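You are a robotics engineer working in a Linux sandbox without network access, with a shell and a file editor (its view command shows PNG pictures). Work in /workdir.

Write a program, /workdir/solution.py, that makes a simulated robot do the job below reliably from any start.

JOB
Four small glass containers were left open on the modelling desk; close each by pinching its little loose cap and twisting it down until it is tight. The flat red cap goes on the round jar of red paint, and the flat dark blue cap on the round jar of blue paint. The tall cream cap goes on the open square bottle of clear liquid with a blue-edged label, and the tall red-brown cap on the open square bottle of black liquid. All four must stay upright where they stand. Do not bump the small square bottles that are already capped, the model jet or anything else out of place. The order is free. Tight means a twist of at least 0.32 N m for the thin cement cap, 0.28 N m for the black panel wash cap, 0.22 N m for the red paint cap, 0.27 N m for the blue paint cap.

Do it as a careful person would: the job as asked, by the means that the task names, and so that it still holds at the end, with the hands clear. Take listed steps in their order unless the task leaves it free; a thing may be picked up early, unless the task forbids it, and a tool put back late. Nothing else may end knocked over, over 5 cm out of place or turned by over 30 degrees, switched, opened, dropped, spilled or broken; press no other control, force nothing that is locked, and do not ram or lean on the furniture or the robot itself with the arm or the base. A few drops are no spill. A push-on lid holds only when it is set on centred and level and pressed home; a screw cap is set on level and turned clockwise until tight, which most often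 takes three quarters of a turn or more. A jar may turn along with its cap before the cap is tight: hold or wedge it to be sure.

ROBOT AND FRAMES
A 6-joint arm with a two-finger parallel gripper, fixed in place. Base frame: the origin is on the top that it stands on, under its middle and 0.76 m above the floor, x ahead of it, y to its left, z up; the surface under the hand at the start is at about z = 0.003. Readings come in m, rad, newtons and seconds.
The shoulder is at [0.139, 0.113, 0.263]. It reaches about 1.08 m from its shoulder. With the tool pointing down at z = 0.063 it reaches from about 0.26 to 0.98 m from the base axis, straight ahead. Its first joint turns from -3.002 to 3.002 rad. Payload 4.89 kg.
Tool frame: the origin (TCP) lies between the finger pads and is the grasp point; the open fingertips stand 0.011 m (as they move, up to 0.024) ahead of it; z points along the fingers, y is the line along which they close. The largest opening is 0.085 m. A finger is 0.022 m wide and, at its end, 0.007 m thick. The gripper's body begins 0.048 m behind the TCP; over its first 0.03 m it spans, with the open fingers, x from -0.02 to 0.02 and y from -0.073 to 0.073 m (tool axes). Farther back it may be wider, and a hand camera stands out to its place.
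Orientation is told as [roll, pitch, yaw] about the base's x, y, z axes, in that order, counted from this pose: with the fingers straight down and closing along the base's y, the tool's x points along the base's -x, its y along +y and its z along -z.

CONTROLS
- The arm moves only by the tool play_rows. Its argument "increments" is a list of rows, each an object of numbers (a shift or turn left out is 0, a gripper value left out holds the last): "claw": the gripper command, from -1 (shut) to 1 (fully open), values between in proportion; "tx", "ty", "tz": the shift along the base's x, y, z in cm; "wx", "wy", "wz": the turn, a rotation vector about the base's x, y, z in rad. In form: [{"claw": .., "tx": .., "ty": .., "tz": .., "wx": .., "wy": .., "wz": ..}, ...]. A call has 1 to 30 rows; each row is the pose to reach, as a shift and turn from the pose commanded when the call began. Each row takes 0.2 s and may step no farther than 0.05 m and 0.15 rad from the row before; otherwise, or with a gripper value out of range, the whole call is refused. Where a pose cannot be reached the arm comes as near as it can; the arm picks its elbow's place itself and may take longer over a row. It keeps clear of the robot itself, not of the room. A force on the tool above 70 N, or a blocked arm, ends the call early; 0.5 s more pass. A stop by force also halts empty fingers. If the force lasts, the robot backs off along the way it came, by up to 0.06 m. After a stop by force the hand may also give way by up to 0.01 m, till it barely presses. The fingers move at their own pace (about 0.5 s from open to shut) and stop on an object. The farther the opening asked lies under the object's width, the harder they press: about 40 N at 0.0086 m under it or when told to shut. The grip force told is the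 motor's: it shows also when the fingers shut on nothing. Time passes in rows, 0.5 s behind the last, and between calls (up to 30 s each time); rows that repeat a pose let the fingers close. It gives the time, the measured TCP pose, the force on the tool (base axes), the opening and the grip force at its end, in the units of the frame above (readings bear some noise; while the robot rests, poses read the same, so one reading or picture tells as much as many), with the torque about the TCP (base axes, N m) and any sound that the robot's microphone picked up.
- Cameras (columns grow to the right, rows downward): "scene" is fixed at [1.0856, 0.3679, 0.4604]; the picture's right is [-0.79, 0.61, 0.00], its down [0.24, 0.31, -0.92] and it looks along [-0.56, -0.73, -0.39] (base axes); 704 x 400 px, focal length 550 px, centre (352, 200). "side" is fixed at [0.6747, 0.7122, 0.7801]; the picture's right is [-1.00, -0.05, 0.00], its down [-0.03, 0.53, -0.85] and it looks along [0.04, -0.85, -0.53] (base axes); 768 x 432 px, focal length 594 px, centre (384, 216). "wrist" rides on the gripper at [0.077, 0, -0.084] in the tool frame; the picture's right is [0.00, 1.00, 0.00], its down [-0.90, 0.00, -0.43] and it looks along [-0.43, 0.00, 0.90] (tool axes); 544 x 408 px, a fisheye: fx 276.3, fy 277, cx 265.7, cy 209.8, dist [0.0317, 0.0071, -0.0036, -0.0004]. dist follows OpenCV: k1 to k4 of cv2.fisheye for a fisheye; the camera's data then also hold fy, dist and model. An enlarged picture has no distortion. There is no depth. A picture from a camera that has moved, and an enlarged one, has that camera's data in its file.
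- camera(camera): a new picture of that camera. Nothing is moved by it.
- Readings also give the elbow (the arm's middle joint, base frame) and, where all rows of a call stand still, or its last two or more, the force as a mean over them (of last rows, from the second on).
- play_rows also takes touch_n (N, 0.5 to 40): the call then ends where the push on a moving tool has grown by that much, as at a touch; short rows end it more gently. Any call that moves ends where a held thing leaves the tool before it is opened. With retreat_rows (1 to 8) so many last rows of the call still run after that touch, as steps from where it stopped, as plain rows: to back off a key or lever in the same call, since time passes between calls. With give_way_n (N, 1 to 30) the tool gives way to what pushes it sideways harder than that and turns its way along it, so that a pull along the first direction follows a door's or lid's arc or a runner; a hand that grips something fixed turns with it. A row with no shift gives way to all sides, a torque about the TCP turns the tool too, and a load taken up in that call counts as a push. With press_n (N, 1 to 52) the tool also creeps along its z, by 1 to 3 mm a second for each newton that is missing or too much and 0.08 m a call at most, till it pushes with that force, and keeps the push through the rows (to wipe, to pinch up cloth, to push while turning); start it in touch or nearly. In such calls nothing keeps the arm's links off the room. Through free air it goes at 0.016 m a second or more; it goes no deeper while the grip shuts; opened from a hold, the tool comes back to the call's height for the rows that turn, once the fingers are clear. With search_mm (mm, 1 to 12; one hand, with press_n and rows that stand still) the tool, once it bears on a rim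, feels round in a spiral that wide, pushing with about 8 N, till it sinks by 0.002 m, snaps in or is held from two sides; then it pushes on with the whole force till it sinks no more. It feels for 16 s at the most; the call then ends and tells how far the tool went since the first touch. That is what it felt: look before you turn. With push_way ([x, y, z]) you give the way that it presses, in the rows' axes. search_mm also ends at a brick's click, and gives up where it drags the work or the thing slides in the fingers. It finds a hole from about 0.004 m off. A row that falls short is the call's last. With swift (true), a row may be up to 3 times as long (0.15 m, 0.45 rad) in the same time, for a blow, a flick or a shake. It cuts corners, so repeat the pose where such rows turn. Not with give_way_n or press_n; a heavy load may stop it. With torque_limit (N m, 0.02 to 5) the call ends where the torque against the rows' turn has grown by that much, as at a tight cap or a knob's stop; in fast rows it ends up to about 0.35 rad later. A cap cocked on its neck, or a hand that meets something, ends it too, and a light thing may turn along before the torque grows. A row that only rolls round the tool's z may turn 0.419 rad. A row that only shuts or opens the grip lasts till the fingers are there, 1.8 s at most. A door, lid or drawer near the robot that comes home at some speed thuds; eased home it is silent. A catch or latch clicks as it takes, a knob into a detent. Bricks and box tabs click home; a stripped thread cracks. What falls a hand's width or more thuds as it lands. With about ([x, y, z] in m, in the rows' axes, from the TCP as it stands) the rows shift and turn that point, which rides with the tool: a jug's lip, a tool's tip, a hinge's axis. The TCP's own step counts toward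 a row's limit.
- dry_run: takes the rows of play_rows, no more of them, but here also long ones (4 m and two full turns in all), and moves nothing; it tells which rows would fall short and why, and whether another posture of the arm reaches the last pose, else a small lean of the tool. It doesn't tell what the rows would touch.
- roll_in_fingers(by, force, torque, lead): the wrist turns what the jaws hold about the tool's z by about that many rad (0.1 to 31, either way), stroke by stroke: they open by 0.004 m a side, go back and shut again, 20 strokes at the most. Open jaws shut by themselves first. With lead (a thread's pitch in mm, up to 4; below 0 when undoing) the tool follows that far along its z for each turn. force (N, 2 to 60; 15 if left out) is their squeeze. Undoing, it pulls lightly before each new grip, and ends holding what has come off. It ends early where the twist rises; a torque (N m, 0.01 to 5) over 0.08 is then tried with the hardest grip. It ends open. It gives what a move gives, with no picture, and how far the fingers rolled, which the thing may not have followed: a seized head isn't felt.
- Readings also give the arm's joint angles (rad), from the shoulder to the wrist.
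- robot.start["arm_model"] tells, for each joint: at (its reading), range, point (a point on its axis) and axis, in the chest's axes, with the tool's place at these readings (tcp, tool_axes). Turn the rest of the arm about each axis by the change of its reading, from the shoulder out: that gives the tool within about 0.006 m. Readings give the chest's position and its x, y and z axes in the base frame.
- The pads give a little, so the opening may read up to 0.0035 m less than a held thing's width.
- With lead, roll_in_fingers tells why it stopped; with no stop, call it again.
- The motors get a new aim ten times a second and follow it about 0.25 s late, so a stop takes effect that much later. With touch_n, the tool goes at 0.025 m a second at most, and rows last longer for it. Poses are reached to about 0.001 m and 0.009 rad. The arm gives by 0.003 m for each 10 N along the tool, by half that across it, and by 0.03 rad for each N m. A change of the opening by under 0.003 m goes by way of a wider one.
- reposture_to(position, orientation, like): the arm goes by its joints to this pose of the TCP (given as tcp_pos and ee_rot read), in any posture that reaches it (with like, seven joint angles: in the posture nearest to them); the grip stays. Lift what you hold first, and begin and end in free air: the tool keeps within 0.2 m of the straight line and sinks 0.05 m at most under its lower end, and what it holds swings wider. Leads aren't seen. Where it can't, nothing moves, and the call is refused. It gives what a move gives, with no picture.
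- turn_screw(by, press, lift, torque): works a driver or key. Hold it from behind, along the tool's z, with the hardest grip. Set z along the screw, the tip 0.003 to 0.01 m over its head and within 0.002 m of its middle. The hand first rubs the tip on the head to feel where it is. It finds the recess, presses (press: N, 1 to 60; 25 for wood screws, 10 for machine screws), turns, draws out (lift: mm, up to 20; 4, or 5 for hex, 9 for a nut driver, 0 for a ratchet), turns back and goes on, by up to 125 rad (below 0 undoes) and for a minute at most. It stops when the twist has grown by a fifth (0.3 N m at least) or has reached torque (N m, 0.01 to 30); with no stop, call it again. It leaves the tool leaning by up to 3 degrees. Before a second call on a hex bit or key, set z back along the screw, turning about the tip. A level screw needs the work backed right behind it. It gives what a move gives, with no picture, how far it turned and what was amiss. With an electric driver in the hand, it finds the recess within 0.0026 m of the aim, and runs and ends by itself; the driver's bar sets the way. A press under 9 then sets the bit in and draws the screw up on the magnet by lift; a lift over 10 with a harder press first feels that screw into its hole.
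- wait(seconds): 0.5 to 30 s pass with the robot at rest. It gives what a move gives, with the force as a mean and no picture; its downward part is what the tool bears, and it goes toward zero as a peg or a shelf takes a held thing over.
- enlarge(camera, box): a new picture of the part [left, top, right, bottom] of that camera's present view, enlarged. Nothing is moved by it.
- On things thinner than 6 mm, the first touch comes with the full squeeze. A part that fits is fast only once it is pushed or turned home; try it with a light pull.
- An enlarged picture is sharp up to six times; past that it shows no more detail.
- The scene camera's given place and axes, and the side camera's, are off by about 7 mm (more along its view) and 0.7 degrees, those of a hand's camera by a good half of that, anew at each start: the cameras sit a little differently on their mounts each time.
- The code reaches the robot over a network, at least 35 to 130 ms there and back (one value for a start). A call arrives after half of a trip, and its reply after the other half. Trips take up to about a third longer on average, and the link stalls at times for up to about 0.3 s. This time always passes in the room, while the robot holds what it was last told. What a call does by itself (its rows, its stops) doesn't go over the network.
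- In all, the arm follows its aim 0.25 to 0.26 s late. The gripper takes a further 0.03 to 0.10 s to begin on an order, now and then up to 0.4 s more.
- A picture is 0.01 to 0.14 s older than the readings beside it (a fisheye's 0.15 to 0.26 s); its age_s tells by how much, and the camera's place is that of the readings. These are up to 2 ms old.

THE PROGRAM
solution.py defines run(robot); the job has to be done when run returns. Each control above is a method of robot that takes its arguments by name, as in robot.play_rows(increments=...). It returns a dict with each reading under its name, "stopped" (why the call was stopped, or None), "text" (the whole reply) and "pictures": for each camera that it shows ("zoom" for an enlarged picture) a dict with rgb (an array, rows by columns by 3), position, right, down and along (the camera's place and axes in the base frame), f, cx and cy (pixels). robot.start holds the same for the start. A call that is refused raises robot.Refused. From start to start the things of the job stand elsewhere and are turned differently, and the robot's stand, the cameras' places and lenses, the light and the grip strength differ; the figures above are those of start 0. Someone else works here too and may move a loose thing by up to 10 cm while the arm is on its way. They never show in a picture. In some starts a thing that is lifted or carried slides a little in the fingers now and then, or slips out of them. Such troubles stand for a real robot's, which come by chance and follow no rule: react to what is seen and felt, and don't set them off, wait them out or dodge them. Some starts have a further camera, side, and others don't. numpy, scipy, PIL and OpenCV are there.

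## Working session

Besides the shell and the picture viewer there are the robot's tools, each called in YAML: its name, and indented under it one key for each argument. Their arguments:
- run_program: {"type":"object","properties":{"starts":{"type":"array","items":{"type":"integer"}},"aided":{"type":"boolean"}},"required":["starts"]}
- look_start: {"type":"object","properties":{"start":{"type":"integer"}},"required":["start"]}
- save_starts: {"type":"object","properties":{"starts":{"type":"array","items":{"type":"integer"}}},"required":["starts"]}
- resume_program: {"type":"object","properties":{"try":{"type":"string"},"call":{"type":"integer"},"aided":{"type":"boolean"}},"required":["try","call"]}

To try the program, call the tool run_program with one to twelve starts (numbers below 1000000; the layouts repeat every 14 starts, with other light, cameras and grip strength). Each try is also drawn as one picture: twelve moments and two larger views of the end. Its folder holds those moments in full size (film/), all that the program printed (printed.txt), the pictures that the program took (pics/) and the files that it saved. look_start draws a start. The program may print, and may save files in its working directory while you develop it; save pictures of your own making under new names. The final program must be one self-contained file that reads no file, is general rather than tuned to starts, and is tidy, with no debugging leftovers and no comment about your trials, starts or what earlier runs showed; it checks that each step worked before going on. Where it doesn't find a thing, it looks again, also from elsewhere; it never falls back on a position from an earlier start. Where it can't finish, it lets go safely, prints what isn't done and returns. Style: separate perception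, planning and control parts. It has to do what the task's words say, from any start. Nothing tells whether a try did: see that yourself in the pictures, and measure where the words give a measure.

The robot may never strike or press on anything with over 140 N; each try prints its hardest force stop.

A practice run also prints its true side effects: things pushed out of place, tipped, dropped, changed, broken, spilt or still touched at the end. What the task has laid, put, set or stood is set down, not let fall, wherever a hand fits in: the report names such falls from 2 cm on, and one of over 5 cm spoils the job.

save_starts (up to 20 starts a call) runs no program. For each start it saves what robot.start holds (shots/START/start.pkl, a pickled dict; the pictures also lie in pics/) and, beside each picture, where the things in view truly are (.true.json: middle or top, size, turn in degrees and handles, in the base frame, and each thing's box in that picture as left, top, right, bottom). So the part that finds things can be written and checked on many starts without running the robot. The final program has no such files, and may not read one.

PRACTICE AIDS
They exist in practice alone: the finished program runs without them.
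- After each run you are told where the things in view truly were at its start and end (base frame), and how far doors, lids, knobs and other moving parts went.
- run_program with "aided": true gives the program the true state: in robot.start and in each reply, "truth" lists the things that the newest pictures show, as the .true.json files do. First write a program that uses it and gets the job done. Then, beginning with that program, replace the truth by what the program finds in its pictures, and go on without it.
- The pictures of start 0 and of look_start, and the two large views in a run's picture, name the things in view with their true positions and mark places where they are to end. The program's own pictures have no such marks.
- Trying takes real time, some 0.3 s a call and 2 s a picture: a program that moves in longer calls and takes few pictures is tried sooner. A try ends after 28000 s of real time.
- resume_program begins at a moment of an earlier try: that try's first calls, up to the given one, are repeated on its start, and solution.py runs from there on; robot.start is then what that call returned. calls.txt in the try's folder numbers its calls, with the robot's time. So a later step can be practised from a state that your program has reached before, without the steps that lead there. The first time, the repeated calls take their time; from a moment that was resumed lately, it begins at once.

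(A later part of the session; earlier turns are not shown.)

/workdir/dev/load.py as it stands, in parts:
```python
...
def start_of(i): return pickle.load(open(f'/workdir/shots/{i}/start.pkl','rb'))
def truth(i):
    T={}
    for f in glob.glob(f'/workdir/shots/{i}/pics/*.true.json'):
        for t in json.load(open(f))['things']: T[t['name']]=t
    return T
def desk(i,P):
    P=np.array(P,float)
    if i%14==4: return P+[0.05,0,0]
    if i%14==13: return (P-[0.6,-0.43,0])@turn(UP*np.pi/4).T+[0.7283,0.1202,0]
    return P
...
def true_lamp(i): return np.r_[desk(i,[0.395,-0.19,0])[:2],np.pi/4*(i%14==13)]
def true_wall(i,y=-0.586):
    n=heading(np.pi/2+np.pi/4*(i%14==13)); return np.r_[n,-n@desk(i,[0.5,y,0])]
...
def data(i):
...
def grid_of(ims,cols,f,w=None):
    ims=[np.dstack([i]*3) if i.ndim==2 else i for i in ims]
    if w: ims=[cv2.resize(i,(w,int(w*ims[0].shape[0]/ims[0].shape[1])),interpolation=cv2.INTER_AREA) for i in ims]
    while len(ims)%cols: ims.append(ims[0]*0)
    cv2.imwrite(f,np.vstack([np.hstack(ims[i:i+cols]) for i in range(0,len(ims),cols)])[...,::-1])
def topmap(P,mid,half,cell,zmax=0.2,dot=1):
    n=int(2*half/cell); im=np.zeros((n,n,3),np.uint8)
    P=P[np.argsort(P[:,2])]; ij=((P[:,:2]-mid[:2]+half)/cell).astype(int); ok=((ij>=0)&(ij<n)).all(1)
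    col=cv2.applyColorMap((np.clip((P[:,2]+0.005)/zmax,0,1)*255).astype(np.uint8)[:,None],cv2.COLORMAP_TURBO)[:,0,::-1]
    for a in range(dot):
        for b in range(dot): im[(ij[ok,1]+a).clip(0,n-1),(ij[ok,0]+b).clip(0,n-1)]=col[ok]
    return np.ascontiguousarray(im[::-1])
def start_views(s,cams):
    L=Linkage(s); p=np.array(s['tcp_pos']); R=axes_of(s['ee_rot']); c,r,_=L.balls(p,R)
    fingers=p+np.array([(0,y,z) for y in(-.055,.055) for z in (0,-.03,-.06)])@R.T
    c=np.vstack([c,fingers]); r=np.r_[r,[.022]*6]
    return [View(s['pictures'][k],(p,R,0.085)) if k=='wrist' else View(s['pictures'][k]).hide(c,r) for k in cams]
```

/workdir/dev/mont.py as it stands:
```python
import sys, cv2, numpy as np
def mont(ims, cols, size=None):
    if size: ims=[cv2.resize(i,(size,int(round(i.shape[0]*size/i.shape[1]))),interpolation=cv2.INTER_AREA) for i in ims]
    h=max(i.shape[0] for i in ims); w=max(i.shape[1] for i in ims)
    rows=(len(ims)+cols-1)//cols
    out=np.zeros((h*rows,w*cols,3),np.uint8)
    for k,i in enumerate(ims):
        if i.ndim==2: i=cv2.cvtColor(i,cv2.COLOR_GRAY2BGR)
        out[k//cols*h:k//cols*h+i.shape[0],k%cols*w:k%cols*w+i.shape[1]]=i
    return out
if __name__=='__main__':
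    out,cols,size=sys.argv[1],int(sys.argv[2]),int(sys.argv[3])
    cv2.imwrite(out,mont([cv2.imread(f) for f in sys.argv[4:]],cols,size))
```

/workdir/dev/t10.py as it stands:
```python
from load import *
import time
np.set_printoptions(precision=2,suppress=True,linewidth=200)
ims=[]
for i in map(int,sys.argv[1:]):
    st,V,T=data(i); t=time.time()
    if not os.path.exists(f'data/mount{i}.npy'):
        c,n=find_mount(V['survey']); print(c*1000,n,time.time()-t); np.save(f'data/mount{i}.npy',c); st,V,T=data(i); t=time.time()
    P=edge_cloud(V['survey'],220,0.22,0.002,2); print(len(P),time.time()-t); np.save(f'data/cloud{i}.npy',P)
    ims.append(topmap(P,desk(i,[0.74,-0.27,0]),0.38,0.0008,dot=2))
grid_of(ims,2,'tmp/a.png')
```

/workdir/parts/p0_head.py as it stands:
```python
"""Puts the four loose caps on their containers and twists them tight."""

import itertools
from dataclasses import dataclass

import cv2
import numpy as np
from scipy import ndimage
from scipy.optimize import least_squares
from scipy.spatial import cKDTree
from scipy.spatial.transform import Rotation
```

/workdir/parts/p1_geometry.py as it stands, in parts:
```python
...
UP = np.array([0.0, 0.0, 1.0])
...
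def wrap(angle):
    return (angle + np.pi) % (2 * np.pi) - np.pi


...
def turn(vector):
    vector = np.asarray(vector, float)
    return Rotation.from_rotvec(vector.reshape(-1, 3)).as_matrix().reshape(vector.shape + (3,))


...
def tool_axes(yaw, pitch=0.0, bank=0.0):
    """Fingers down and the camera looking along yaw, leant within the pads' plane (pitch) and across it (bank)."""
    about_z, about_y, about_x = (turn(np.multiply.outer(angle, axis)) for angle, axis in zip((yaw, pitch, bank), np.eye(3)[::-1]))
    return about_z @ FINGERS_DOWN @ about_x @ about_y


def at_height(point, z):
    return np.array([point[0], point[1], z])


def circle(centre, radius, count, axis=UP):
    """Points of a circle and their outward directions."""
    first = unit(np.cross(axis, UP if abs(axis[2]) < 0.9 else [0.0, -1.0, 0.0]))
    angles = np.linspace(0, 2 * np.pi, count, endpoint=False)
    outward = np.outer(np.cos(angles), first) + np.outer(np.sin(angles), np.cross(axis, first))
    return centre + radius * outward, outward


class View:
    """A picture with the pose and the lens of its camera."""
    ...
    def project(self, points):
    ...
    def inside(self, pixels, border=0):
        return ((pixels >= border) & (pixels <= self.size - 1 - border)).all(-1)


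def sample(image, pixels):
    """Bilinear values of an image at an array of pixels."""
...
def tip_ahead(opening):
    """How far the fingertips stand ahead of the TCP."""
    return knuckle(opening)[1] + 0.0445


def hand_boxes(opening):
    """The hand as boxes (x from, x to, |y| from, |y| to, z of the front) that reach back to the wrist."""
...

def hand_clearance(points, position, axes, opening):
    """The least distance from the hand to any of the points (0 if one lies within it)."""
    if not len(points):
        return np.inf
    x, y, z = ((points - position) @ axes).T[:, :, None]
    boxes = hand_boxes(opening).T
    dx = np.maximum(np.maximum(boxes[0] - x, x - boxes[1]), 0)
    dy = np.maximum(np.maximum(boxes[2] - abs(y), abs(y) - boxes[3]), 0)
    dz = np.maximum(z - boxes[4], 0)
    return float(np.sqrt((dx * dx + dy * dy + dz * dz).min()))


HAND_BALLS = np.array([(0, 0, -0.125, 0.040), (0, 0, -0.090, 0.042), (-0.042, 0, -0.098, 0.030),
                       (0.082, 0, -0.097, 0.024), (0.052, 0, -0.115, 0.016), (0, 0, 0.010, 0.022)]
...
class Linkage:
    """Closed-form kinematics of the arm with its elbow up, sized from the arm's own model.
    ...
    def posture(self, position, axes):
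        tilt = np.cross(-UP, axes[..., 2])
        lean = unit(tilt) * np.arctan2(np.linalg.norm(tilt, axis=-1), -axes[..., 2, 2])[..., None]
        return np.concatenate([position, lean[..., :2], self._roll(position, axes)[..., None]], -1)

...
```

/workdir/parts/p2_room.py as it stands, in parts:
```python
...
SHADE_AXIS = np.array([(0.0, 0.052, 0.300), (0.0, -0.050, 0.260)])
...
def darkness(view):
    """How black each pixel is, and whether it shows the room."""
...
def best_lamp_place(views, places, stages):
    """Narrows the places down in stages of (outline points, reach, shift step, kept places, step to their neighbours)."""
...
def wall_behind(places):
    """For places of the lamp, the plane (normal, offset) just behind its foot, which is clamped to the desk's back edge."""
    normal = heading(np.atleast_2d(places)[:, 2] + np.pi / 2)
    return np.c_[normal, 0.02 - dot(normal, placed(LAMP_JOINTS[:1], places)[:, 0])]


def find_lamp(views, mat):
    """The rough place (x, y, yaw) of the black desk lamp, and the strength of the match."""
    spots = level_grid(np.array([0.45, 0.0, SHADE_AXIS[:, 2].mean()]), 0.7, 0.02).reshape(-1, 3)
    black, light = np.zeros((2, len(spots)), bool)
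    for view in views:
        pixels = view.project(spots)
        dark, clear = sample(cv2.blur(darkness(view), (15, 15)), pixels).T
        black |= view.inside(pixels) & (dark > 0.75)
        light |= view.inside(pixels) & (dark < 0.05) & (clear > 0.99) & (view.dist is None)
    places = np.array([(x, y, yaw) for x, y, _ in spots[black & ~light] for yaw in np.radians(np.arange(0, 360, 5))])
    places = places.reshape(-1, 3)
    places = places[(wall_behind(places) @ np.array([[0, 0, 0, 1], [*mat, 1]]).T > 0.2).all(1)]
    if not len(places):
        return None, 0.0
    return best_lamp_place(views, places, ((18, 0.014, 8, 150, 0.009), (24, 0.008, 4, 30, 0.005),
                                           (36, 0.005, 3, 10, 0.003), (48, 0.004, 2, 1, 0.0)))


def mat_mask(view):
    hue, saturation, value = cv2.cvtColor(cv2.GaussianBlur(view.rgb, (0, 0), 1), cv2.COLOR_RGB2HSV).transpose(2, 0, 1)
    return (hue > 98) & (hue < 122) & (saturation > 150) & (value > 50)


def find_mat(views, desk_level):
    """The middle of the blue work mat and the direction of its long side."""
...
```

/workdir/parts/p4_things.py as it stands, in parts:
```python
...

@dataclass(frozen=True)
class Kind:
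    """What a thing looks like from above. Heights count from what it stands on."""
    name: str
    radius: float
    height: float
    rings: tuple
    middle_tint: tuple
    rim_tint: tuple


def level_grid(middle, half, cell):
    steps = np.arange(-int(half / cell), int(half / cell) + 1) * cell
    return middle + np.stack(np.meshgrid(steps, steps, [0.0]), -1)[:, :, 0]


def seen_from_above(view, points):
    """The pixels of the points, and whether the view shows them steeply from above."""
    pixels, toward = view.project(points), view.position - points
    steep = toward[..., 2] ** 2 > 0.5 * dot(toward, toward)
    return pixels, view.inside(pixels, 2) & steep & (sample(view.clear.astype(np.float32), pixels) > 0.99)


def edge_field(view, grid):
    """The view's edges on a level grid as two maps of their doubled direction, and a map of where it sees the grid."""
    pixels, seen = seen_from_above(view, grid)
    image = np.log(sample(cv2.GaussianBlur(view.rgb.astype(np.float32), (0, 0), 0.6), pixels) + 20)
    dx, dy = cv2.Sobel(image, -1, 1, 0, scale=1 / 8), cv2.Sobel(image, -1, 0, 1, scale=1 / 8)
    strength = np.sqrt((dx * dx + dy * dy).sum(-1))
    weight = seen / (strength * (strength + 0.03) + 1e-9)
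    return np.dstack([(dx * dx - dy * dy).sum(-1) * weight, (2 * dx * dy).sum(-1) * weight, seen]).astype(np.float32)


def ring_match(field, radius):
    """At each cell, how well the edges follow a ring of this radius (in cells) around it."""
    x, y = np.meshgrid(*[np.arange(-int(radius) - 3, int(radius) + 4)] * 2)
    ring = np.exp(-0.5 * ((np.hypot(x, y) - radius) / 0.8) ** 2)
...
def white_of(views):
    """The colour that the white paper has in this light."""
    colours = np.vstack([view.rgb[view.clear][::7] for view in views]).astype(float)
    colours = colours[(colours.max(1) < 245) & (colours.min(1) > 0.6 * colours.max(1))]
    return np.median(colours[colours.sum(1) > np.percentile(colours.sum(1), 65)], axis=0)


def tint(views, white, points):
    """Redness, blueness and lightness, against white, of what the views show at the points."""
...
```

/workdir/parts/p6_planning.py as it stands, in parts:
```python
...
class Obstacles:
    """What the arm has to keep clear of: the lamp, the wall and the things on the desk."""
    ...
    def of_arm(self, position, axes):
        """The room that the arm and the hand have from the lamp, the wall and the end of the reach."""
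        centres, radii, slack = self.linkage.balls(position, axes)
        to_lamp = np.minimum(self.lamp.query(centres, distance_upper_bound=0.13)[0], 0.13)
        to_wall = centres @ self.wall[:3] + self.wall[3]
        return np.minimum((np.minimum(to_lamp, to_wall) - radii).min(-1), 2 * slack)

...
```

```bash
cd /workdir; python - <<'E'
p='parts/p4_things.py'; s=open(p).read()
a=s.index('@dataclass(frozen=True)'); b=s.index('def level_grid')
s=s[:a]+'''@dataclass(frozen=True)
class Kind:
    """A round thing: its size, its round edges as (height, radius), and the tints of its middle and its rim."""
    name: str
    radius: float
    height: float
    rings: tuple
    tints: tuple


@dataclass(frozen=True)
class Job:
    """A cap and its container, how far the tight cap reaches down over the neck, and the twist that makes it tight."""
    cap: Kind
    container: Kind
    overlap: float
    torque: float


FLAT_CAP = (0.0155, 0.013, ((0.013, 0.0155),))
TALL_CAP = (0.0135, 0.026, ((0.026, 0.0135),))
JAR = (0.016, 0.042, ((0.029, 0.0156), (0.030, 0.0122)))
BOTTLE = (0.026, 0.050)
JOBS = (Job(Kind("red paint cap", *FLAT_CAP, ((0.68, 0.10, -0.75), (0.68, 0.15, -0.75))),
            Kind("red paint jar", *JAR, ((0.12, -0.34, -0.42), (0.63, 0.00, -0.95))), 0.009, 0.22),
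        Job(Kind("blue paint cap", *FLAT_CAP, ((-0.20, 0.34, -0.85), (-0.22, 0.38, -0.85))),
            Kind("blue paint jar", *JAR, ((0.10, -0.32, -0.44), (-0.11, 0.24, -0.87))), 0.009, 0.27),
        Job(Kind("black panel wash cap", *TALL_CAP, ((0.36, -0.01, -0.90), (0.32, 0.07, -0.85))),
            Kind("black panel wash", *BOTTLE, ((0.0275, 0.0167), (0.0335, 0.0096)),
                 ((0.01, 0.00, -1.80), (0.00, -0.02, -1.15))), 0.010, 0.28),
        Job(Kind("thin cement cap", *TALL_CAP, ((0.07, -0.18, -0.06), (0.07, -0.18, -0.06))),
            Kind("thin cement", *BOTTLE, ((0.0275, 0.0167),),
                 ((-0.04, -0.03, -0.35), (-0.07, -0.03, -0.46))), 0.010, 0.32))


'''+s[b:]
s+='''

def tint_mismatch(views, white, kind, foot):
    """By how many tolerances the colours of a thing standing here would differ from those of its kind."""
    height, radius = kind.rings[0]
    rounds = [circle(foot + height * UP, share * radius, 24)[0] for share in (0.25, 0.5, 0.87)]
    seen = [tint(views, white, np.vstack(rounds[:2])), tint(views, white, rounds[2])]
    tolerances = np.array([(0.05, 0.05, 0.30), (0.12, 0.12, 0.35)]) + [0.4, 0.4, 0.25] * np.abs(kind.tints)
    return (abs(np.subtract(seen, kind.tints)) / tolerances).max()


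def outline_match(views, rings, middle, half, cell):
    """For feet on a level grid, how well the views show these rings above them."""
    return np.mean([ring_match(sum(edge_field(view, level_grid(middle + height * UP, half, cell)) for view in views), radius / cell)
                    for height, radius in rings], axis=0)


def likely_spots(views, white, kind, middle, half):
    """The spots where wide views may show a thing of this kind, the likeliest first."""
    match = outline_match(views, kind.rings[:1], middle, half, 0.0013)
    peaks = (match == ndimage.maximum_filter(match, 13)) & (match > 0.08)
    strongest = np.argsort(-match[peaks])[:60]
    spots = level_grid(middle, half, 0.0013)[peaks][strongest]
    mismatch = np.array([tint_mismatch(views, white, kind, spot) for spot in spots])
    worth = match[peaks][strongest] * np.exp(-0.5 * mismatch ** 2)
    return [spots[k] for k in np.argsort(-worth)[:3] if worth[k] > 0.04]


def vertex(below, peak, above):
    """Where the parabola through three evenly spaced values peaks, in steps from the middle one."""
    return float(np.clip(0.5 * (above - below) / max(2 * peak - above - below, 1e-9), -1, 1))


def fit_on_level(views, kind, near):
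    """The foot, as high as the given one, at which a thing of this kind fits close views best, and how well."""
    cell, margin = 0.0003, 55
    match = outline_match(views, kind.rings, near, 0.03, cell)[margin:-margin, margin:-margin]
    row, column = np.add(np.unravel_index(match[1:-1, 1:-1].argmax(), np.subtract(match.shape, 2)), 1)
    cells = np.array([column + vertex(*match[row, column - 1:column + 2]), row + vertex(*match[row - 1:row + 2, column])])
    return near + np.r_[(cells - len(match) // 2) * cell, 0], match[row, column]


def fit_in_space(views, kind, near):
    """The foot at which a thing of this kind fits close views from several sides best, and how well."""
    step = 0.0012
    fits = [fit_on_level(views, kind, near + k * step * UP) for k in range(-7, 8)]
    best = 1 + np.argmax([match for _, match in fits[1:-1]])
    return fit_on_level(views, kind, fits[best][0] + step * vertex(*[match for _, match in fits[best - 1:best + 2]]) * UP)
'''
open(p,'w').write(s)
E
cat > dev/t15.py <<'E'
from load import *
import time
np.set_printoptions(precision=1,suppress=True,linewidth=220,sign=' ',floatmode='fixed')
K=[k for j in JOBS for k in (j.cap,j.container)]; E={k.name:[] for k in K}
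for i in range(14):
    st,V,T=data(i); w=white_of(V['survey']); line=''; t=time.time()
    for k in K:
        c=at_height(T[k.name]['centre'],T[k.name]['foot_top_z'][0]); vs=V['zoom '+k.name][:3]
        f,m=fit_in_space(vs,k,at_height(c+[0.002,-0.001,0],0.003)); E[k.name].append((f-c)*1000)
        one=[fit_on_level([v],k,f) for v in V['zoom '+k.name]]
        line+=f'{(f-c)[2]*1000:4.1f} {m:.2f} {tint_mismatch(vs,w,k,f):.1f} {max(np.linalg.norm(o[0]-f) for o in one)*1000:.1f} {min(o[1] for o in one):.2f}|'
    print(i,line,round(time.time()-t))
for n in E: print(n,np.mean(E[n],0),np.std(E[n],0))
E
OMP_NUM_THREADS=1 python dev/t15.py
```

```text
0  0.4 0.82 0.7 0.5 0.69|-0.3 0.74 0.6 0.3 0.61|-1.3 0.74 0.3 0.4 0.60|-0.7 0.78 0.6 0.3 0.62| 0.3 0.71 0.6 1.0 0.59|-0.4 0.69 0.7 0.3 0.58| 1.6 0.87 0.5 0.5 0.68|-1.1 0.58 0.2 0.4 0.48| 5
1 -0.4 0.81 0.6 0.4 0.68| 0.3 0.77 0.6 0.7 0.65|-1.1 0.71 0.2 0.4 0.60| 0.2 0.77 0.5 0.5 0.64|-0.0 0.72 0.7 0.7 0.60| 0.2 0.72 0.6 0.5 0.60| 1.1 0.86 0.3 0.6 0.68|-0.6 0.65 0.4 0.4 0.54| 5
2 -0.8 0.83 0.7 0.3 0.70|-0.5 0.77 0.7 0.6 0.64|-2.0 0.74 0.2 0.8 0.60|-0.4 0.77 0.6 0.8 0.64|-0.5 0.72 0.6 0.6 0.61| 0.4 0.71 0.8 0.8 0.60| 1.2 0.87 0.1 0.8 0.70| 0.0 0.60 0.3 0.6 0.46| 5
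3  0.9 0.81 0.6 0.5 0.68| 2.1 0.76 0.7 0.5 0.64| 0.5 0.72 0.4 0.4 0.61| 1.3 0.75 1.0 0.7 0.63| 1.4 0.73 0.7 0.7 0.60| 1.5 0.69 0.8 0.6 0.60| 1.9 0.86 0.4 0.9 0.68| 0.3 0.60 0.3 0.6 0.46| 5
4 -0.2 0.81 0.6 0.7 0.69| 1.0 0.77 0.8 0.4 0.63|-0.8 0.74 0.1 0.3 0.61| 0.3 0.77 0.7 0.6 0.64| 0.3 0.74 0.4 0.9 0.61| 1.2 0.69 0.9 0.5 0.56| 1.3 0.85 0.2 0.5 0.68|-0.3 0.68 0.4 0.4 0.58| 5
5 -0.3 0.81 0.7 0.8 0.69| 1.5 0.73 0.8 0.7 0.63|-1.9 0.72 0.3 1.0 0.60| 0.1 0.76 0.5 0.7 0.63| 0.9 0.70 0.6 1.3 0.58|-0.0 0.72 0.7 0.7 0.59| 1.6 0.86 0.2 1.0 0.69| 1.1 0.59 0.9 0.7 0.54| 5
6 -0.8 0.82 0.7 0.5 0.69| 0.6 0.78 0.6 0.7 0.65|-1.0 0.73 0.2 0.3 0.61| 0.5 0.77 0.6 0.5 0.65|-0.2 0.75 0.6 0.6 0.62| 1.9 0.71 0.7 0.6 0.62| 1.0 0.86 0.1 0.4 0.68|-1.0 0.64 0.3 0.7 0.52| 5
7 -0.2 0.82 0.6 0.4 0.69| 0.3 0.78 0.8 0.2 0.65|-1.0 0.74 0.2 0.5 0.60|-0.7 0.78 0.7 0.2 0.63|-0.2 0.73 0.4 0.7 0.61| 0.6 0.69 1.0 0.7 0.57| 1.0 0.88 0.3 0.3 0.69|-0.9 0.61 0.3 0.5 0.52| 5
8 -0.1 0.80 0.7 0.7 0.68| 0.6 0.75 0.7 1.0 0.64|-1.2 0.72 0.1 0.8 0.61| 0.1 0.71 0.6 1.2 0.63| 0.0 0.71 0.6 1.0 0.60| 0.4 0.68 0.5 0.4 0.55| 0.6 0.83 0.1 0.7 0.68|-0.4 0.63 0.3 0.5 0.57| 5
9  0.5 0.83 0.7 0.3 0.69|-0.2 0.77 0.6 0.3 0.65|-1.7 0.74 0.1 0.6 0.60| 1.5 0.77 0.5 0.5 0.64| 0.2 0.73 0.5 0.8 0.61| 0.5 0.72 0.6 0.2 0.60| 1.5 0.89 0.1 0.4 0.70|-1.1 0.69 0.4 0.4 0.55| 5
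10 -0.6 0.77 0.6 1.5 0.68| 0.3 0.72 0.8 1.3 0.66|-1.8 0.70 0.1 1.0 0.62| 0.0 0.71 0.5 1.3 0.66| 0.3 0.69 0.5 1.5 0.60|-0.2 0.62 0.5 1.1 0.61| 0.9 0.78 0.1 1.4 0.68| 0.8 0.53 0.3 0.9 0.52| 5
11 -0.1 0.81 0.8 0.8 0.69| 0.4 0.76 0.5 0.6 0.65|-0.9 0.72 0.4 0.4 0.59| 0.1 0.77 0.8 0.6 0.63| 1.0 0.70 0.6 1.2 0.60| 0.9 0.72 1.0 0.7 0.59| 1.3 0.86 0.1 0.5 0.68|-0.2 0.65 0.3 0.5 0.53| 5
12 -0.2 0.80 0.7 0.7 0.68| 0.5 0.72 0.6 0.7 0.63|-1.1 0.71 0.1 0.6 0.61| 0.8 0.75 0.6 0.7 0.63| 0.8 0.71 0.6 1.4 0.60| 1.0 0.72 0.4 0.5 0.61| 1.6 0.83 0.1 1.2 0.67|-0.7 0.58 0.2 0.6 0.51| 5
13 -0.7 0.81 0.6 0.8 0.69|-0.4 0.76 0.8 0.6 0.64|-1.6 0.73 0.1 0.7 0.61|-0.6 0.76 0.7 0.8 0.62|-0.2 0.73 0.5 1.1 0.61|-0.2 0.71 0.8 0.6 0.59| 0.8 0.87 0.1 0.7 0.69|-1.3 0.61 0.2 0.6 0.51| 5
red paint cap [-0.1 -0.2 -0.2] [ 0.6  0.6  0.5]
red paint jar [-0.1 -0.1  0.4] [ 0.6  0.5  0.7]
blue paint cap [ 0.0 -0.2 -1.2] [ 0.6  0.6  0.6]
blue paint jar [-0.1 -0.1  0.2] [ 0.6  0.5  0.6]
black panel wash cap [-0.0  0.1  0.3] [ 0.6  0.6  0.5]
black panel wash [ 0.1 -0.2  0.6] [ 0.6  0.5  0.7]
thin cement cap [ 0.3  0.7  1.2] [ 0.6  0.5  0.4]
thin cement [ 0.0 -0.0 -0.4] [ 0.6  0.5  0.7]
```

```bash
cd /workdir; cat > dev/t16.py <<'E'
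from load import *
import time
np.set_printoptions(precision=1,suppress=True,linewidth=220,sign=' ',floatmode='fixed')
K=[k for j in JOBS for k in (j.cap,j.container)]
for i in map(int,sys.argv[1:]):
    st,V,T=data(i); w=white_of(V['survey']); line=''; t=time.time()
    for k in K:
        S=likely_spots(V['survey'],w,k,desk(i,[0.74,-0.26,0.003]),0.38)
        line+=' '.join('%.0f'%(np.linalg.norm(s[:2]-T[k.name]['centre'][:2])*1000) for s in S)+' | '
    print(i,line,round(time.time()-t),flush=True)
E
OMP_NUM_THREADS=1 python dev/t16.py 18 24 27 0 1 2 3 5 6
```

```text
18 1 502 106 | 1 74 73 | 1 342 261 | 1 118 176 | 0 413 546 | 1 216 337 | 2 123 67 | 1 242 388 |  14
24 0 499 106 | 0 106 182 | 1 404 599 | 1 222 83 | 0 414 242 | 1 479 457 | 1 226 65 | 1 125 191 |  13
27 3 499 108 | 1 215 366 | 1 526 531 | 3 258 196 | 1 413 287 | 2 310 302 | 3 259 218 | 2 158 238 |  12
0 0 506 107 | 2 136 202 | 1 436 186 | 2 257 119 | 0 416 102 | 1 529 291 | 1 75 345 | 5 4 284 |  7
1 505 0 106 | 1 170 202 | 1 438 385 | 2 64 136 | 0 416 339 | 1 400 499 | 1 74 345 | 2 160 226 |  7
2 2 506 106 | 2 150 120 | 1 435 530 | 1 143 196 | 1 103 416 | 1 493 431 | 2 74 389 | 2 270 273 |  7
3 0 506 106 | 2 81 385 | 1 388 513 | 1 312 469 | 1 418 102 | 1 410 332 | 1 470 74 | 1 167 289 |  7
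5 0 505 107 | 1 167 159 | 1 435 529 | 1 86 259 | 0 415 254 | 0 591 200 | 3 75 66 | 1 199 296 |  8
6 1 506 106 | 1 163 215 | 2 257 530 | 1 72 232 | 2 416 104 | 1 468 233 | 4 73 240 | 1 187 290 |  9
```

```bash
cd /workdir; OMP_NUM_THREADS=1 python dev/t10.py 27 >/dev/null; cat > dev/t17.py <<'E'
from load import *
import matplotlib; matplotlib.use('Agg'); import matplotlib.pyplot as plt
f,ax=plt.subplots(3,2,figsize=(16,11))
for k,i in enumerate((18,24,27)):
    P=np.load(f'data/cloud{i}.npy'); l=true_lamp(i); P=(P-np.r_[l[:2],0])@turn(UP*l[2])+[0.395,-0.19,0]
    n=cKDTree(P).query(P,k=12)[0][:,-1]; bad=n>0.006; print(len(P),bad.sum())
    ax[k,0].plot(P[:,1],P[:,2],',k'); ax[k,0].plot(P[bad,1],P[bad,2],'.r',ms=2); ax[k,0].set_xlim(-0.7,0.1)
    m=(P[:,1]<-0.49)&(P[:,2]>0.02); ax[k,1].scatter(P[m,0],P[m,1],c=P[m,2],s=1,cmap='turbo',vmax=0.15); ax[k,1].set_ylim(-0.66,-0.49)
plt.tight_layout(); plt.savefig('tmp/a.png',dpi=90)
E
python dev/t17.py
```

```text
Traceback (most recent call last):
  File "/workdir/dev/t17.py", line 2, in <module>
    import matplotlib; matplotlib.use('Agg'); import matplotlib.pyplot as plt
    ^^^^^^^^^^^^^^^^^
ModuleNotFoundError: No module named 'matplotlib'
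```

View /workdir/tmp/a.png

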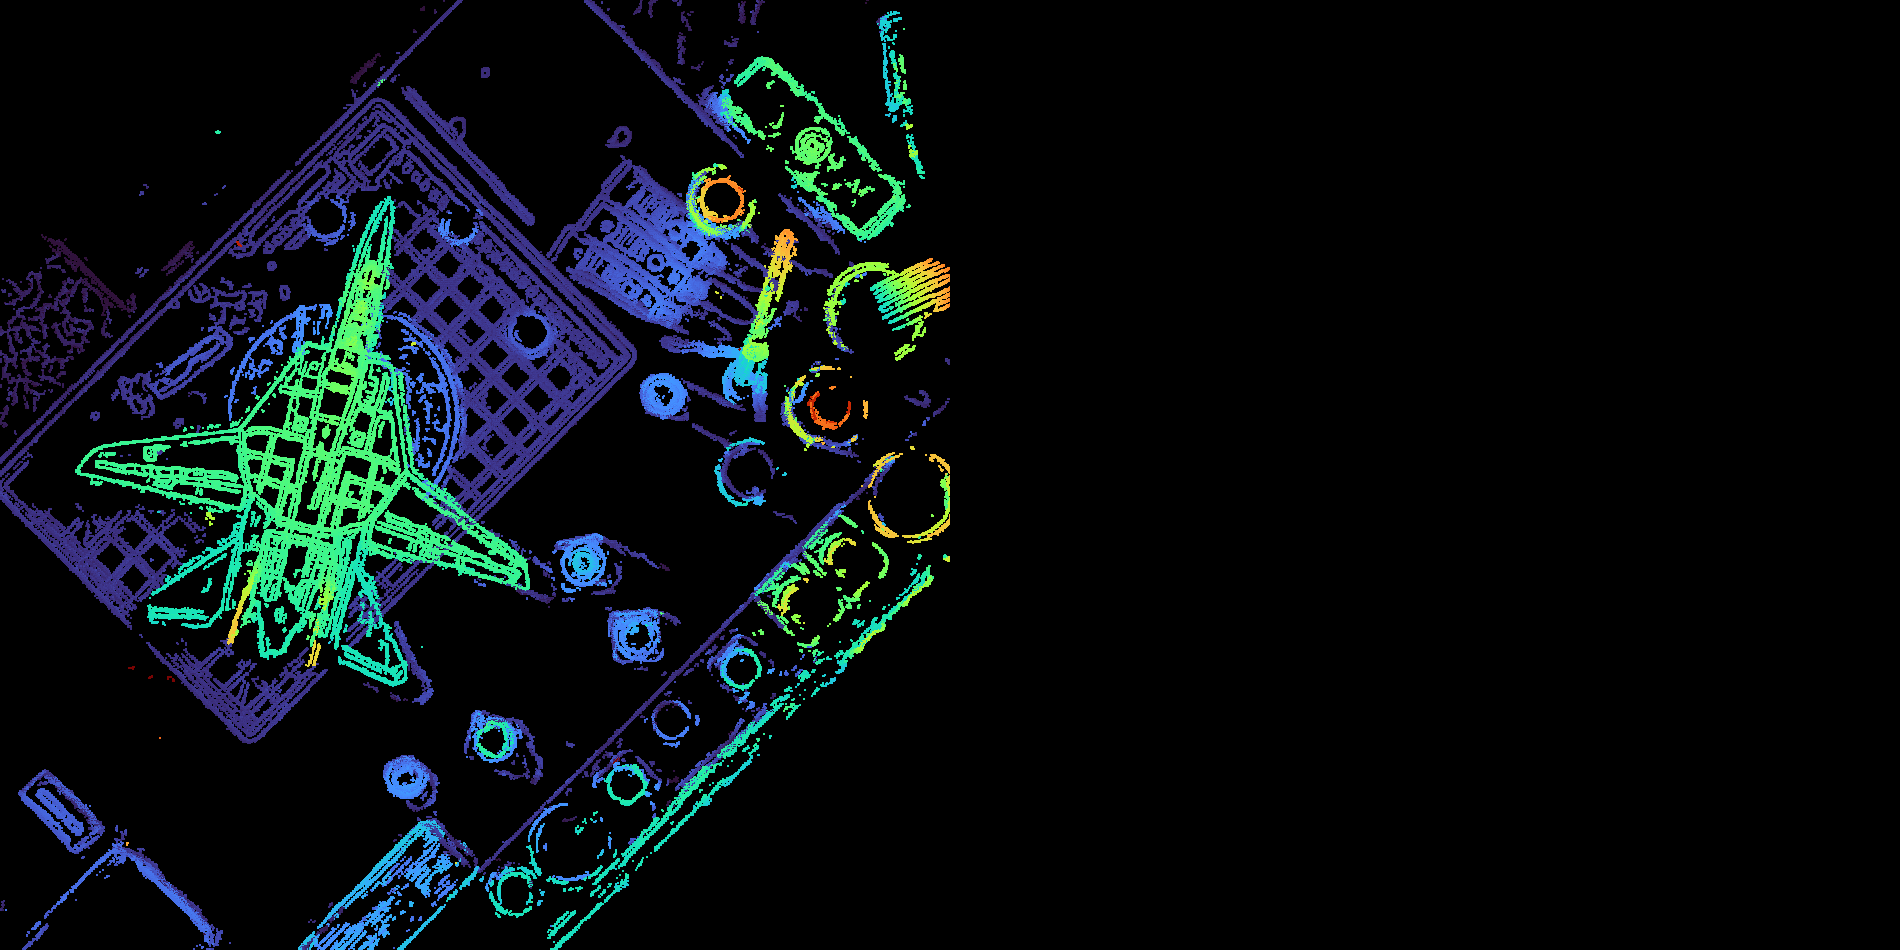

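```bash
cd /workdir; cat >> parts/p3_stereo.py <<'E'


def without_strays(cloud):
    """The cloud, thinned out, without the specks that stand alone."""
    _, first, counts = np.unique(np.floor(cloud / 0.0015), axis=0, return_index=True, return_counts=True)
    points = cloud[first]
    links = cKDTree(points).query_pairs(0.007, output_type="ndarray").T
    _, clumps = connected_components(coo_matrix((np.ones(links.shape[1]), links), shape=(len(points),) * 2), directed=False)
    return points[np.bincount(clumps, counts)[clumps] >= 40]


def find_wall(cloud, rough):
    """The plane of the outermost long line of raised edges behind a rough plane, or that plane if there is none."""
    behind = cloud[(abs(cloud @ rough[:3] + rough[3] + 0.045) < 0.055) & (cloud[:, 2] > 0.02)]
    lines = []
    for normal in turn(np.outer(np.radians(np.arange(-4, 4.1, 0.25)), UP)) @ rough[:3]:
        cells = np.unique(np.c_[np.round(behind @ normal / 0.003), np.round(behind @ np.cross(normal, UP) / 0.01)], axis=0)
        offsets, lengths = np.unique(cells[:, 0], return_counts=True)
        if lengths.max(initial=0) >= 15:
            lines.append(((lengths ** 2).sum(), np.r_[normal, -0.003 * offsets[lengths > 0.6 * lengths.max()].min() - 0.003]))
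    return max(lines, key=lambda line: line[0])[1] if lines else rough
E
sed -i 's/^from scipy.spatial import cKDTree/from scipy.sparse import coo_matrix\nfrom scipy.sparse.csgraph import connected_components\nfrom scipy.spatial import cKDTree/' parts/p0_head.py
cat > dev/t17.py <<'E'
from load import *
import time
ims=[]
for k,i in enumerate((18,24,27)):
    P=np.load(f'data/cloud{i}.npy'); l=true_lamp(i); t=time.time(); Q=without_strays(P); w=find_wall(Q,wall_behind(l+[0.005,0.008,0.03])[0])
    print(len(P),len(Q),time.time()-t,[round(w@np.r_[desk(i,[x,-0.586,0]),1],4) for x in (0.4,0.7,1.0)], np.median(Q[abs(Q[:,2])<0.012,2]))
    D=lambda P:(P-np.r_[l[:2],0])@turn(UP*l[2])+[0.395,-0.19,0]
    im=topmap(D(P)[D(P)[:,2]>0.012],np.array([0.76,-0.27,0]),0.36,0.0012,dot=1)
    lost=D(P[cKDTree(Q).query(P)[0]>0.004]); lost=lost[lost[:,2]>0.012]
    m=topmap(lost,np.array([0.76,-0.27,0]),0.36,0.0012,dot=2).any(-1); im[m]=255
    ims.append(im)
grid_of(ims,3,'tmp/a.png')
E
python dev/t17.py
```

```text
226814 120750 0.6806323528289795 [np.float64(-0.0098), np.float64(-0.0057), np.float64(-0.0016)] 0.004412408343522745
221261 128381 0.6485381126403809 [np.float64(-0.0025), np.float64(-0.0037), np.float64(-0.0048)] 0.004535275896447144
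249026 138054 0.660285472869873 [np.float64(-0.005), np.float64(-0.0036), np.float64(-0.0021)] 0.003988580008489062
```

View /workdir/tmp/a.png

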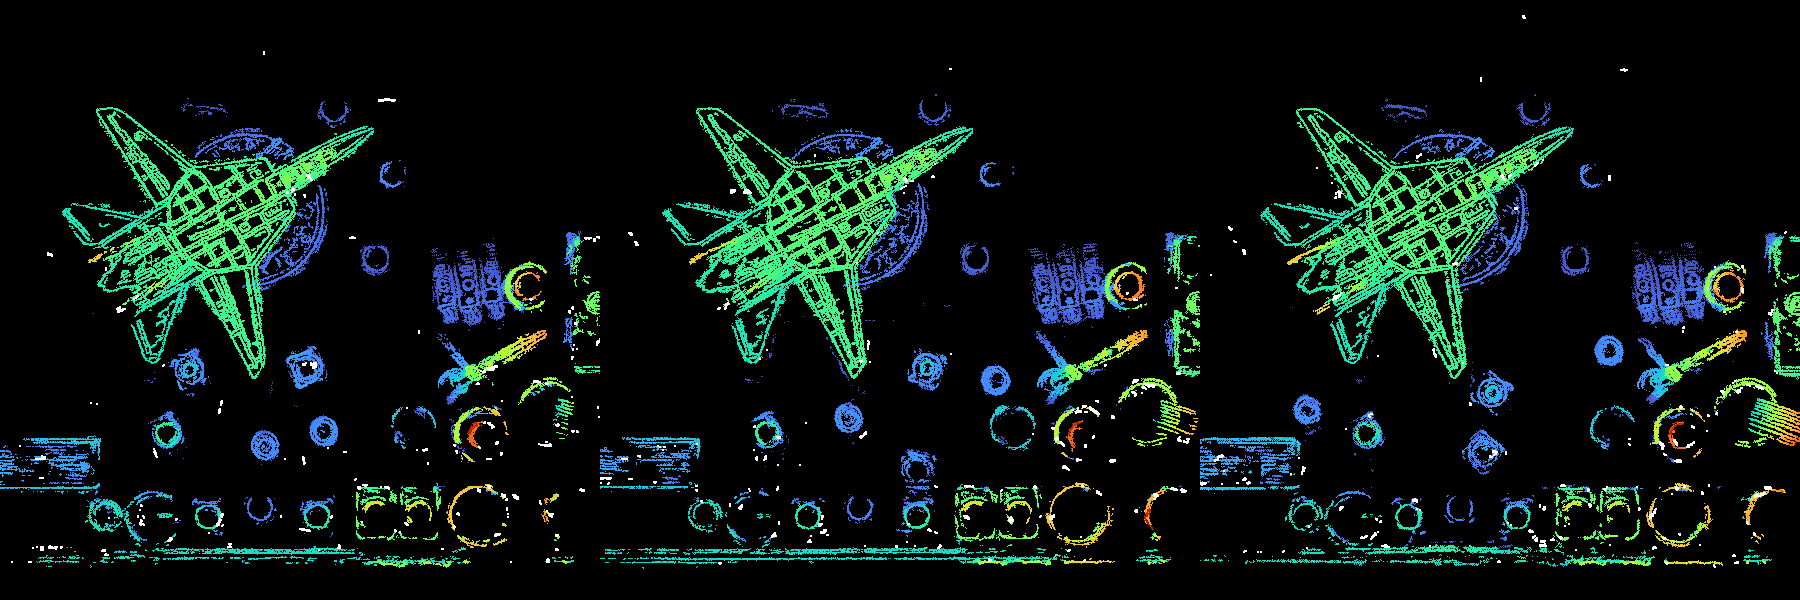

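```bash
cd /workdir; python - <<'E'
p='parts/p3_stereo.py'; s=open(p).read()
s=s.replace('''    return points[np.bincount(clumps, counts)[clumps] >= 40]
''','''    solid = cKDTree(points[np.bincount(clumps, counts)[clumps] >= 40])
    return points[np.isfinite(solid.query(points, distance_upper_bound=0.013)[0])]
''')
open(p,'w').write(s)
p='parts/p2_room.py'; s=open(p).read()
a=s.index('def find_lamp'); b=s.index('def mat_mask')
s=s[:a]+'''def find_lamp(views, mat, mat_yaw):
    """The rough place (x, y, yaw) of the black desk lamp, which stands about square to the mat, or None."""
    spots = level_grid(at_height(mat, SHADE_AXIS[:, 2].mean()), 0.8, 0.02).reshape(-1, 3)
    black, light = np.zeros((2, len(spots)), bool)
    for view in views:
        pixels = view.project(spots)
        dark, clear = sample(cv2.blur(darkness(view), (15, 15)), pixels).T
        black |= view.inside(pixels) & (dark > 0.75)
        light |= view.inside(pixels) & (dark < 0.05) & (clear > 0.99) & (view.dist is None)
    yaws = mat_yaw + np.radians(np.add.outer(np.arange(0, 360, 90), np.arange(-16, 17, 4))).ravel()
    places = np.array([(x, y, yaw) for x, y, _ in spots[black & ~light] for yaw in yaws]).reshape(-1, 3)
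    places = places[(wall_behind(places) @ np.array([[0, 0, 0, 1], [*mat, 1]]).T > 0.2).all(1)]
    if not len(places):
        return None
    place, match = best_lamp_place(views, places, ((18, 0.014, 8, 150, 0.009), (24, 0.008, 4, 30, 0.005),
                                                   (36, 0.005, 3, 10, 0.003), (48, 0.004, 2, 1, 0.0)))
    return place if match > 0.1 else None


def refine_lamp(views, rough):
    """The place of the lamp near a rough one, from views whose poses are exact."""
    places = rough + np.array(list(itertools.product(np.arange(-3, 4), repeat=3))) * [0.008, 0.008, 0.024]
    return best_lamp_place(views, places, ((24, 0.008, 13, 20, 0.004), (48, 0.005, 13, 10, 0.002),
                                           (60, 0.004, 13, 5, 0.001), (60, 0.004, 13, 1, 0.0)))[0]


'''+s[b:].rstrip()+'\n'
open(p,'w').write(s)
E
cat > dev/t18.py <<'E'
from load import *
import time
for i in list(range(14))+[18,24,27]:
    st,V,T=data(i); t=true_lamp(i); out=[]; t0=time.time()
    S=start_views(st,['scene','wrist']); m=find_mat(S,0.0)
    raw=[View(e[1],(*e[2],e[3])) for e in pickle.load(open(f'/workdir/data/{i}.pkl','rb'))[0][1:3]]
    p0=find_lamp(S,*m); p1=find_lamp(S+raw[:1],*m); p2=find_lamp(S+raw,*m); p3=refine_lamp(V['lamp'],p2)
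    print(i,*['%s %.1f'%(((p[:2]-t[:2])*1000).round(),np.degrees(wrap(p[2]-t[2]))) if p is not None else None for p in (p0,p1,p2,p3)],round(time.time()-t0),sep=' | ',flush=True)
E
OMP_NUM_THREADS=1 python dev/t18.py
```

```text
0 | [ 1. -6.] 1.9 | [ 1. -4.] 0.0 | [ 1. -4.] 0.0 | [-2. -2.] 0.0 | 8
1 | [21. 17.] 0.0 | [-9. -3.] 0.0 | [-8. -3.] 0.0 | [-3. -3.] -0.2 | 9
2 | [6. 1.] 0.2 | [2. 1.] 0.0 | [2. 1.] 0.0 | [-3. -2.] 0.0 | 9
3 | [-4. -7.] -0.3 | [-1. -7.] -0.3 | [-1. -3.] -0.3 | [-1. -4.] -0.5 | 8
4 | [-126. -407.] -75.2 | [5. 4.] -1.4 | [5. 2.] -0.9 | [-2. -2.] -0.2 | 9
5 | [ 8. 19.] -1.1 | [-6.  0.] 0.7 | [-3.  1.] 0.5 | [-2. -2.] -0.2 | 8
6 | [ 8. 17.] 2.7 | [3. 5.] -0.1 | [4. 5.] 0.1 | [-2. -0.] 0.1 | 7
7 | [6. 2.] 0.5 | [ 1. -7.] 0.5 | [ 1. -4.] 0.0 | [-2. -2.] 0.0 | 9
8 | [16. 28.] 0.7 | [  5. -12.] 0.9 | [-1. -4.] 0.2 | [-2. -1.] 0.0 | 8
9 | [-106. -142.] 1.5 | [ 0. -2.] 0.2 | [ 5. -1.] 0.2 | [-3. -2.] 0.0 | 8
10 | [13.  7.] -1.2 | [0. 2.] -0.2 | [-1.  1.] -0.3 | [-2. -2.] -0.3 | 8
11 | [ -78. -146.] -3.0 | [-6. -2.] 0.2 | [-1. -8.] 0.2 | [-4. -3.] -0.2 | 8
12 | [18. 12.] 0.0 | [1. 0.] -0.5 | [1. 0.] -0.5 | [-2. -1.] -0.2 | 7
13 | [7. 7.] 0.7 | [ 9. -5.] 0.3 | [ 9. -5.] 0.3 | [ 1. -3.] 0.0 | 7
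18 | [-126. -407.] -75.2 | [5. 2.] -0.7 | [5. 2.] -1.2 | [-2. -2.] -0.2 | 8
24 | [13.  7.] -1.2 | [-2.  1.] -0.3 | [-4.  3.] -0.5 | [-2. -1.] -0.2 | 9
27 | [7. 7.] 0.7 | [ 9. -5.] 0.3 | [ 9. -2.] 0.3 | [ 0. -3.] 0.0 | 8
```

```bash
cd /workdir; sed -i 's/np.arange(-16, 17, 4)/np.arange(-8, 9, 4)/' parts/p2_room.py
python - <<'E'
p='parts/p1_geometry.py'; s=open(p).read()
s=s.replace('''    about_z, about_y, about_x = (turn(np.multiply.outer(angle, axis)) for angle, axis in zip((yaw, pitch, bank), np.eye(3)[::-1]))
''','''    about_x, about_y, about_z = (turn(np.multiply.outer(angle, axis)) for angle, axis in zip((bank, pitch, yaw), np.eye(3)))
''')
a=s.index('def hand_clearance'); b=s.index('HAND_BALLS =')
s=s[:a]+'''def hand_clearance(points, position, axes, boxes):
    """The least distance from the hand's boxes to any of the points (0 if one lies within them)."""
    x, y, z = np.float32((points - position) @ axes).T
    back, front, inner, outer, ahead = np.float32(boxes).T[:, :, None]
    dx = np.maximum(np.maximum(back - x, x - front), 0)
    dy = np.maximum(np.maximum(inner - abs(y), abs(y) - outer), 0)
    dz = np.maximum(z - ahead, 0)
    return float(np.sqrt((dx * dx + dy * dy + dz * dz).min(initial=1.0)))


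'''+s[b:]
open(p,'w').write(s)
E
cat >> parts/p6_planning.py <<'E'


YAW_STEP = np.radians(5)
YAWS = np.arange(72) * YAW_STEP
PITCHES = np.radians([0, 4, -4, 8, -8, 12, -12, 16, -16])
BANKS = np.radians([0, 4, -4, 8, -8, 12, -12])
AMPLE_ROOM, LEAST_ROOM = 0.012, 0.0015
PICK_GAP, REGRIP_GAP, PRESS_OPENING = 0.012, 0.008, 0.012


@dataclass(frozen=True)
class Stance:
    """How the hand stands over an upright thing, how far it may turn clockwise from there, and how cramped that is."""
    yaw: float
    pitch: float
    bank: float
    hold: np.ndarray
    sweep: float
    cost: float

    def pose(self, place, turned=0.0):
        """The pose in which the held point of the tool lies at the place."""
        axes = tool_axes(self.yaw - turned, self.pitch, self.bank)
        return place - axes @ self.hold, axes


def pinch_hold(cap, pitch, bank):
    """The foot of a cap in the tool's frame when the fingers stand beside it, or None if they would catch too little of it."""
    corner = 0.011 * abs(np.sin(pitch)) + (cap.radius + 0.0135) * abs(np.sin(bank))
    tips = max(cap.height / 2 - 0.0035, 0.003 + corner)
    hold = tip_ahead(2 * cap.radius) * UP - tips * tool_axes(0.0, pitch, bank)[2]
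    return hold if tips < cap.height - 0.0055 else None


def press_hold(pitch):
    """The middle of what the nearly shut fingertips bear on, in the tool's frame."""
    return np.array([-0.010 * np.sign(tool_axes(0.0, pitch)[2, 0].round(6)), 0.0, tip_ahead(PRESS_OPENING)])


def best_stance(obstacles, points, place, pitch, bank, hold, opening, sweeps, rises=(0.0,)):
    """The roomiest stance with this lean, free to turn by one of the sweeps and to rise by each of the rises, or None."""
    axes = tool_axes(YAWS, pitch, bank)
    positions, boxes = place - axes @ hold, hand_boxes(opening)
    rooms = np.minimum(obstacles.of_arm(positions, axes) - 0.006, AMPLE_ROOM)
    rooms[abs(obstacles.linkage.posture(positions, axes)[:, 5]) > obstacles.linkage.roll_limit] = 0
    for k, rise in itertools.product(np.flatnonzero(rooms > LEAST_ROOM), rises):
        rooms[k] = min(rooms[k], hand_clearance(points, positions[k] + rise * UP, axes[k], boxes))
    stances = []
    for sweep in sweeps:
        swept = np.array([np.roll(rooms, k) for k in range(-1, round(sweep / YAW_STEP) + 2)])
        k = np.argmax(swept.min(0) + 0.05 * swept.mean(0))
        if swept[:, k].min() > LEAST_ROOM:
            cost = 0.004 / swept[:, k].min() + (0.25 / sweep if sweep else 0) + 0.6 * abs(pitch) + 1.5 * abs(bank)
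            stances.append(Stance(YAWS[k], pitch, bank, hold, sweep, cost))
    return cheapest(stances)


def cheapest(stances):
    return min(filter(None, stances), key=lambda stance: stance.cost, default=None)


def within_reach(points, foot, lowest):
    """Those of the points that a hand over this foot, with its fingertips at the lowest height, could come near."""
    away = np.linalg.norm((points - foot)[:, :2], axis=1)
    points = points[(away < 0.15) & (points[:, 2] > np.maximum(lowest - 0.012 + 0.5 * np.maximum(away - 0.045, 0), foot[2] + 0.007))]
    return points[np.unique(np.floor(points / 0.002), axis=0, return_index=True)[1]]


def plan_pinch(obstacles, points, job, cap_foot, container_foot):
    """Stances of the same pitch to pick a cap in (None if it is on already) and to screw it down in, or None."""
    seat = job.seat(container_foot)
    near_container = within_reach(points, container_foot, seat[2])
    near_cap = None if cap_foot is None else within_reach(points, cap_foot, cap_foot[2])
    plans = []
    for pitch in PITCHES:
        work = best_stance(obstacles, near_container, seat, pitch, 0.0, pinch_hold(job.cap, pitch, 0.0),
                           2 * job.cap.radius + REGRIP_GAP, np.radians([25, 40, 60, 90, 130]), (0.0, 0.016))
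        if work and cap_foot is None:
            plans.append((work.cost, None, work))
        elif work:
            holds = [(bank, pinch_hold(job.cap, pitch, bank)) for bank in BANKS]
            pick = cheapest(best_stance(obstacles, near_cap, cap_foot, pitch, bank, hold, 2 * job.cap.radius + PICK_GAP, (0,))
                            for bank, hold in holds if hold is not None)
            plans += [(work.cost + pick.cost, pick, work)] if pick else []
    return min(plans, key=lambda plan: plan[0])[1:] if plans else None


def plan_press(obstacles, points, top):
    """The stance in which the fingertips bear on the top of a cap and turn it, or None."""
    near = within_reach(points, top - 0.03 * UP, top[2])
    return cheapest(best_stance(obstacles, near, top, pitch, 0.0, press_hold(pitch), PRESS_OPENING, np.radians([20]))
                    for pitch in PITCHES)
E
python - <<'E'
p='/workdir/parts/p4_things.py'; s=open(p).read()
s=s.replace('''    overlap: float
    torque: float

''','''    overlap: float
    torque: float

    def seat(self, foot):
        """Where the foot of the tight cap lies when the container's foot is here."""
        return foot + (self.container.height - self.overlap) * UP

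''')
s+='''

def belongs_to(points, kind, foot):
    """Which of the points lie on a thing of this kind that stands here."""
    return (np.linalg.norm((points - foot)[:, :2], axis=1) < kind.radius + 0.006) & (points[:, 2] < foot[2] + kind.height + 0.006)


def hull_of(kind, foot):
    """Points round a thing of this kind that stands here."""
    shoulder = kind.height - 0.014 * (kind.radius > 0.02)
    return np.vstack([circle(foot + height * UP, radius, 48)[0] for height, radius in
                      ((shoulder / 2, kind.radius), (shoulder, kind.radius), (kind.height, min(kind.radius, 0.013)))])
'''
open(p,'w').write(s)
E
cat > dev/t19.py <<'E'
from load import *
import time
K=[k for j in JOBS for k in (j.cap,j.container)]
def base_cloud(i):
    P=without_strays(np.load(f'data/cloud{i}.npy')); T=truth(i%14)
    for k in K: P=P[~belongs_to(P,k,at_height(T[k.name]['centre'],T[k.name]['foot_top_z'][0]))]
    return P
P24=base_cloud(24); d=lambda s:'%4.0f p%3.0f b%3.0f sw%3.0f room %4.1f'%(*np.degrees([s.yaw,s.pitch,s.bank,s.sweep]),4/(s.cost-(0.25/s.sweep if s.sweep else 0)-0.6*abs(s.pitch)-1.5*abs(s.bank))) if s else 'NONE'
for i in map(int,sys.argv[1:]):
    T=data(i)[2]; P=desk(i,P24); O=Obstacles(Linkage(start_of(i)),true_lamp(i),true_wall(i,-0.582))
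    F={k:at_height(T[k.name]['centre'],T[k.name]['foot_top_z'][0]) for k in K}
    for j in JOBS:
        t=time.time(); pts=np.vstack([P]+[hull_of(k,f) for k,f in F.items() if k not in (j.cap,j.container)])
        pl=plan_pinch(O,pts,j,F[j.cap],F[j.container]); F[j.cap]=j.seat(F[j.container]); pr=plan_press(O,pts,F[j.cap]+j.cap.height*UP)
        print(i,f'{j.container.name[:8]:8s}',*( [d(s) for s in pl] if pl else ['NONE']),d(pr),'%.0fs'%(time.time()-t),sep=' | ',flush=True)
E
(OMP_NUM_THREADS=1 python dev/t19.py 0 1 2 3 4 5 6 > tmp/o1.txt 2>&1 &) ; OMP_NUM_THREADS=1 python dev/t19.py 7 8 9 10 11 12 13 > tmp/o2.txt 2>&1; sleep 5; cat tmp/o1.txt tmp/o2.txt
```

```text
Traceback (most recent call last):
  File "/workdir/dev/t19.py", line 8, in <module>
    P24=base_cloud(24); d=lambda s:'%4.0f p%3.0f b%3.0f sw%3.0f room %4.1f'%(*np.degrees([s.yaw,s.pitch,s.bank,s.sweep]),4/(s.cost-(0.25/s.sweep if s.sweep else 0)-0.6*abs(s.pitch)-1.5*abs(s.bank))) if s else 'NONE'
  File "/workdir/dev/t19.py", line 6, in base_cloud
    for k in K: P=P[~belongs_to(P,k,at_height(T[k.name]['centre'],T[k.name]['foot_top_z'][0]))]
                                              ~^^^^^^^^
KeyError: 'blue paint cap'
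Traceback (most recent call last):
  File "/workdir/dev/t19.py", line 8, in <module>
    P24=base_cloud(24); d=lambda s:'%4.0f p%3.0f b%3.0f sw%3.0f room %4.1f'%(*np.degrees([s.yaw,s.pitch,s.bank,s.sweep]),4/(s.cost-(0.25/s.sweep if s.sweep else 0)-0.6*abs(s.pitch)-1.5*abs(s.bank))) if s else 'NONE'
  File "/workdir/dev/t19.py", line 6, in base_cloud
    for k in K: P=P[~belongs_to(P,k,at_height(T[k.name]['centre'],T[k.name]['foot_top_z'][0]))]
                                              ~^^^^^^^^
KeyError: 'blue paint cap'
```

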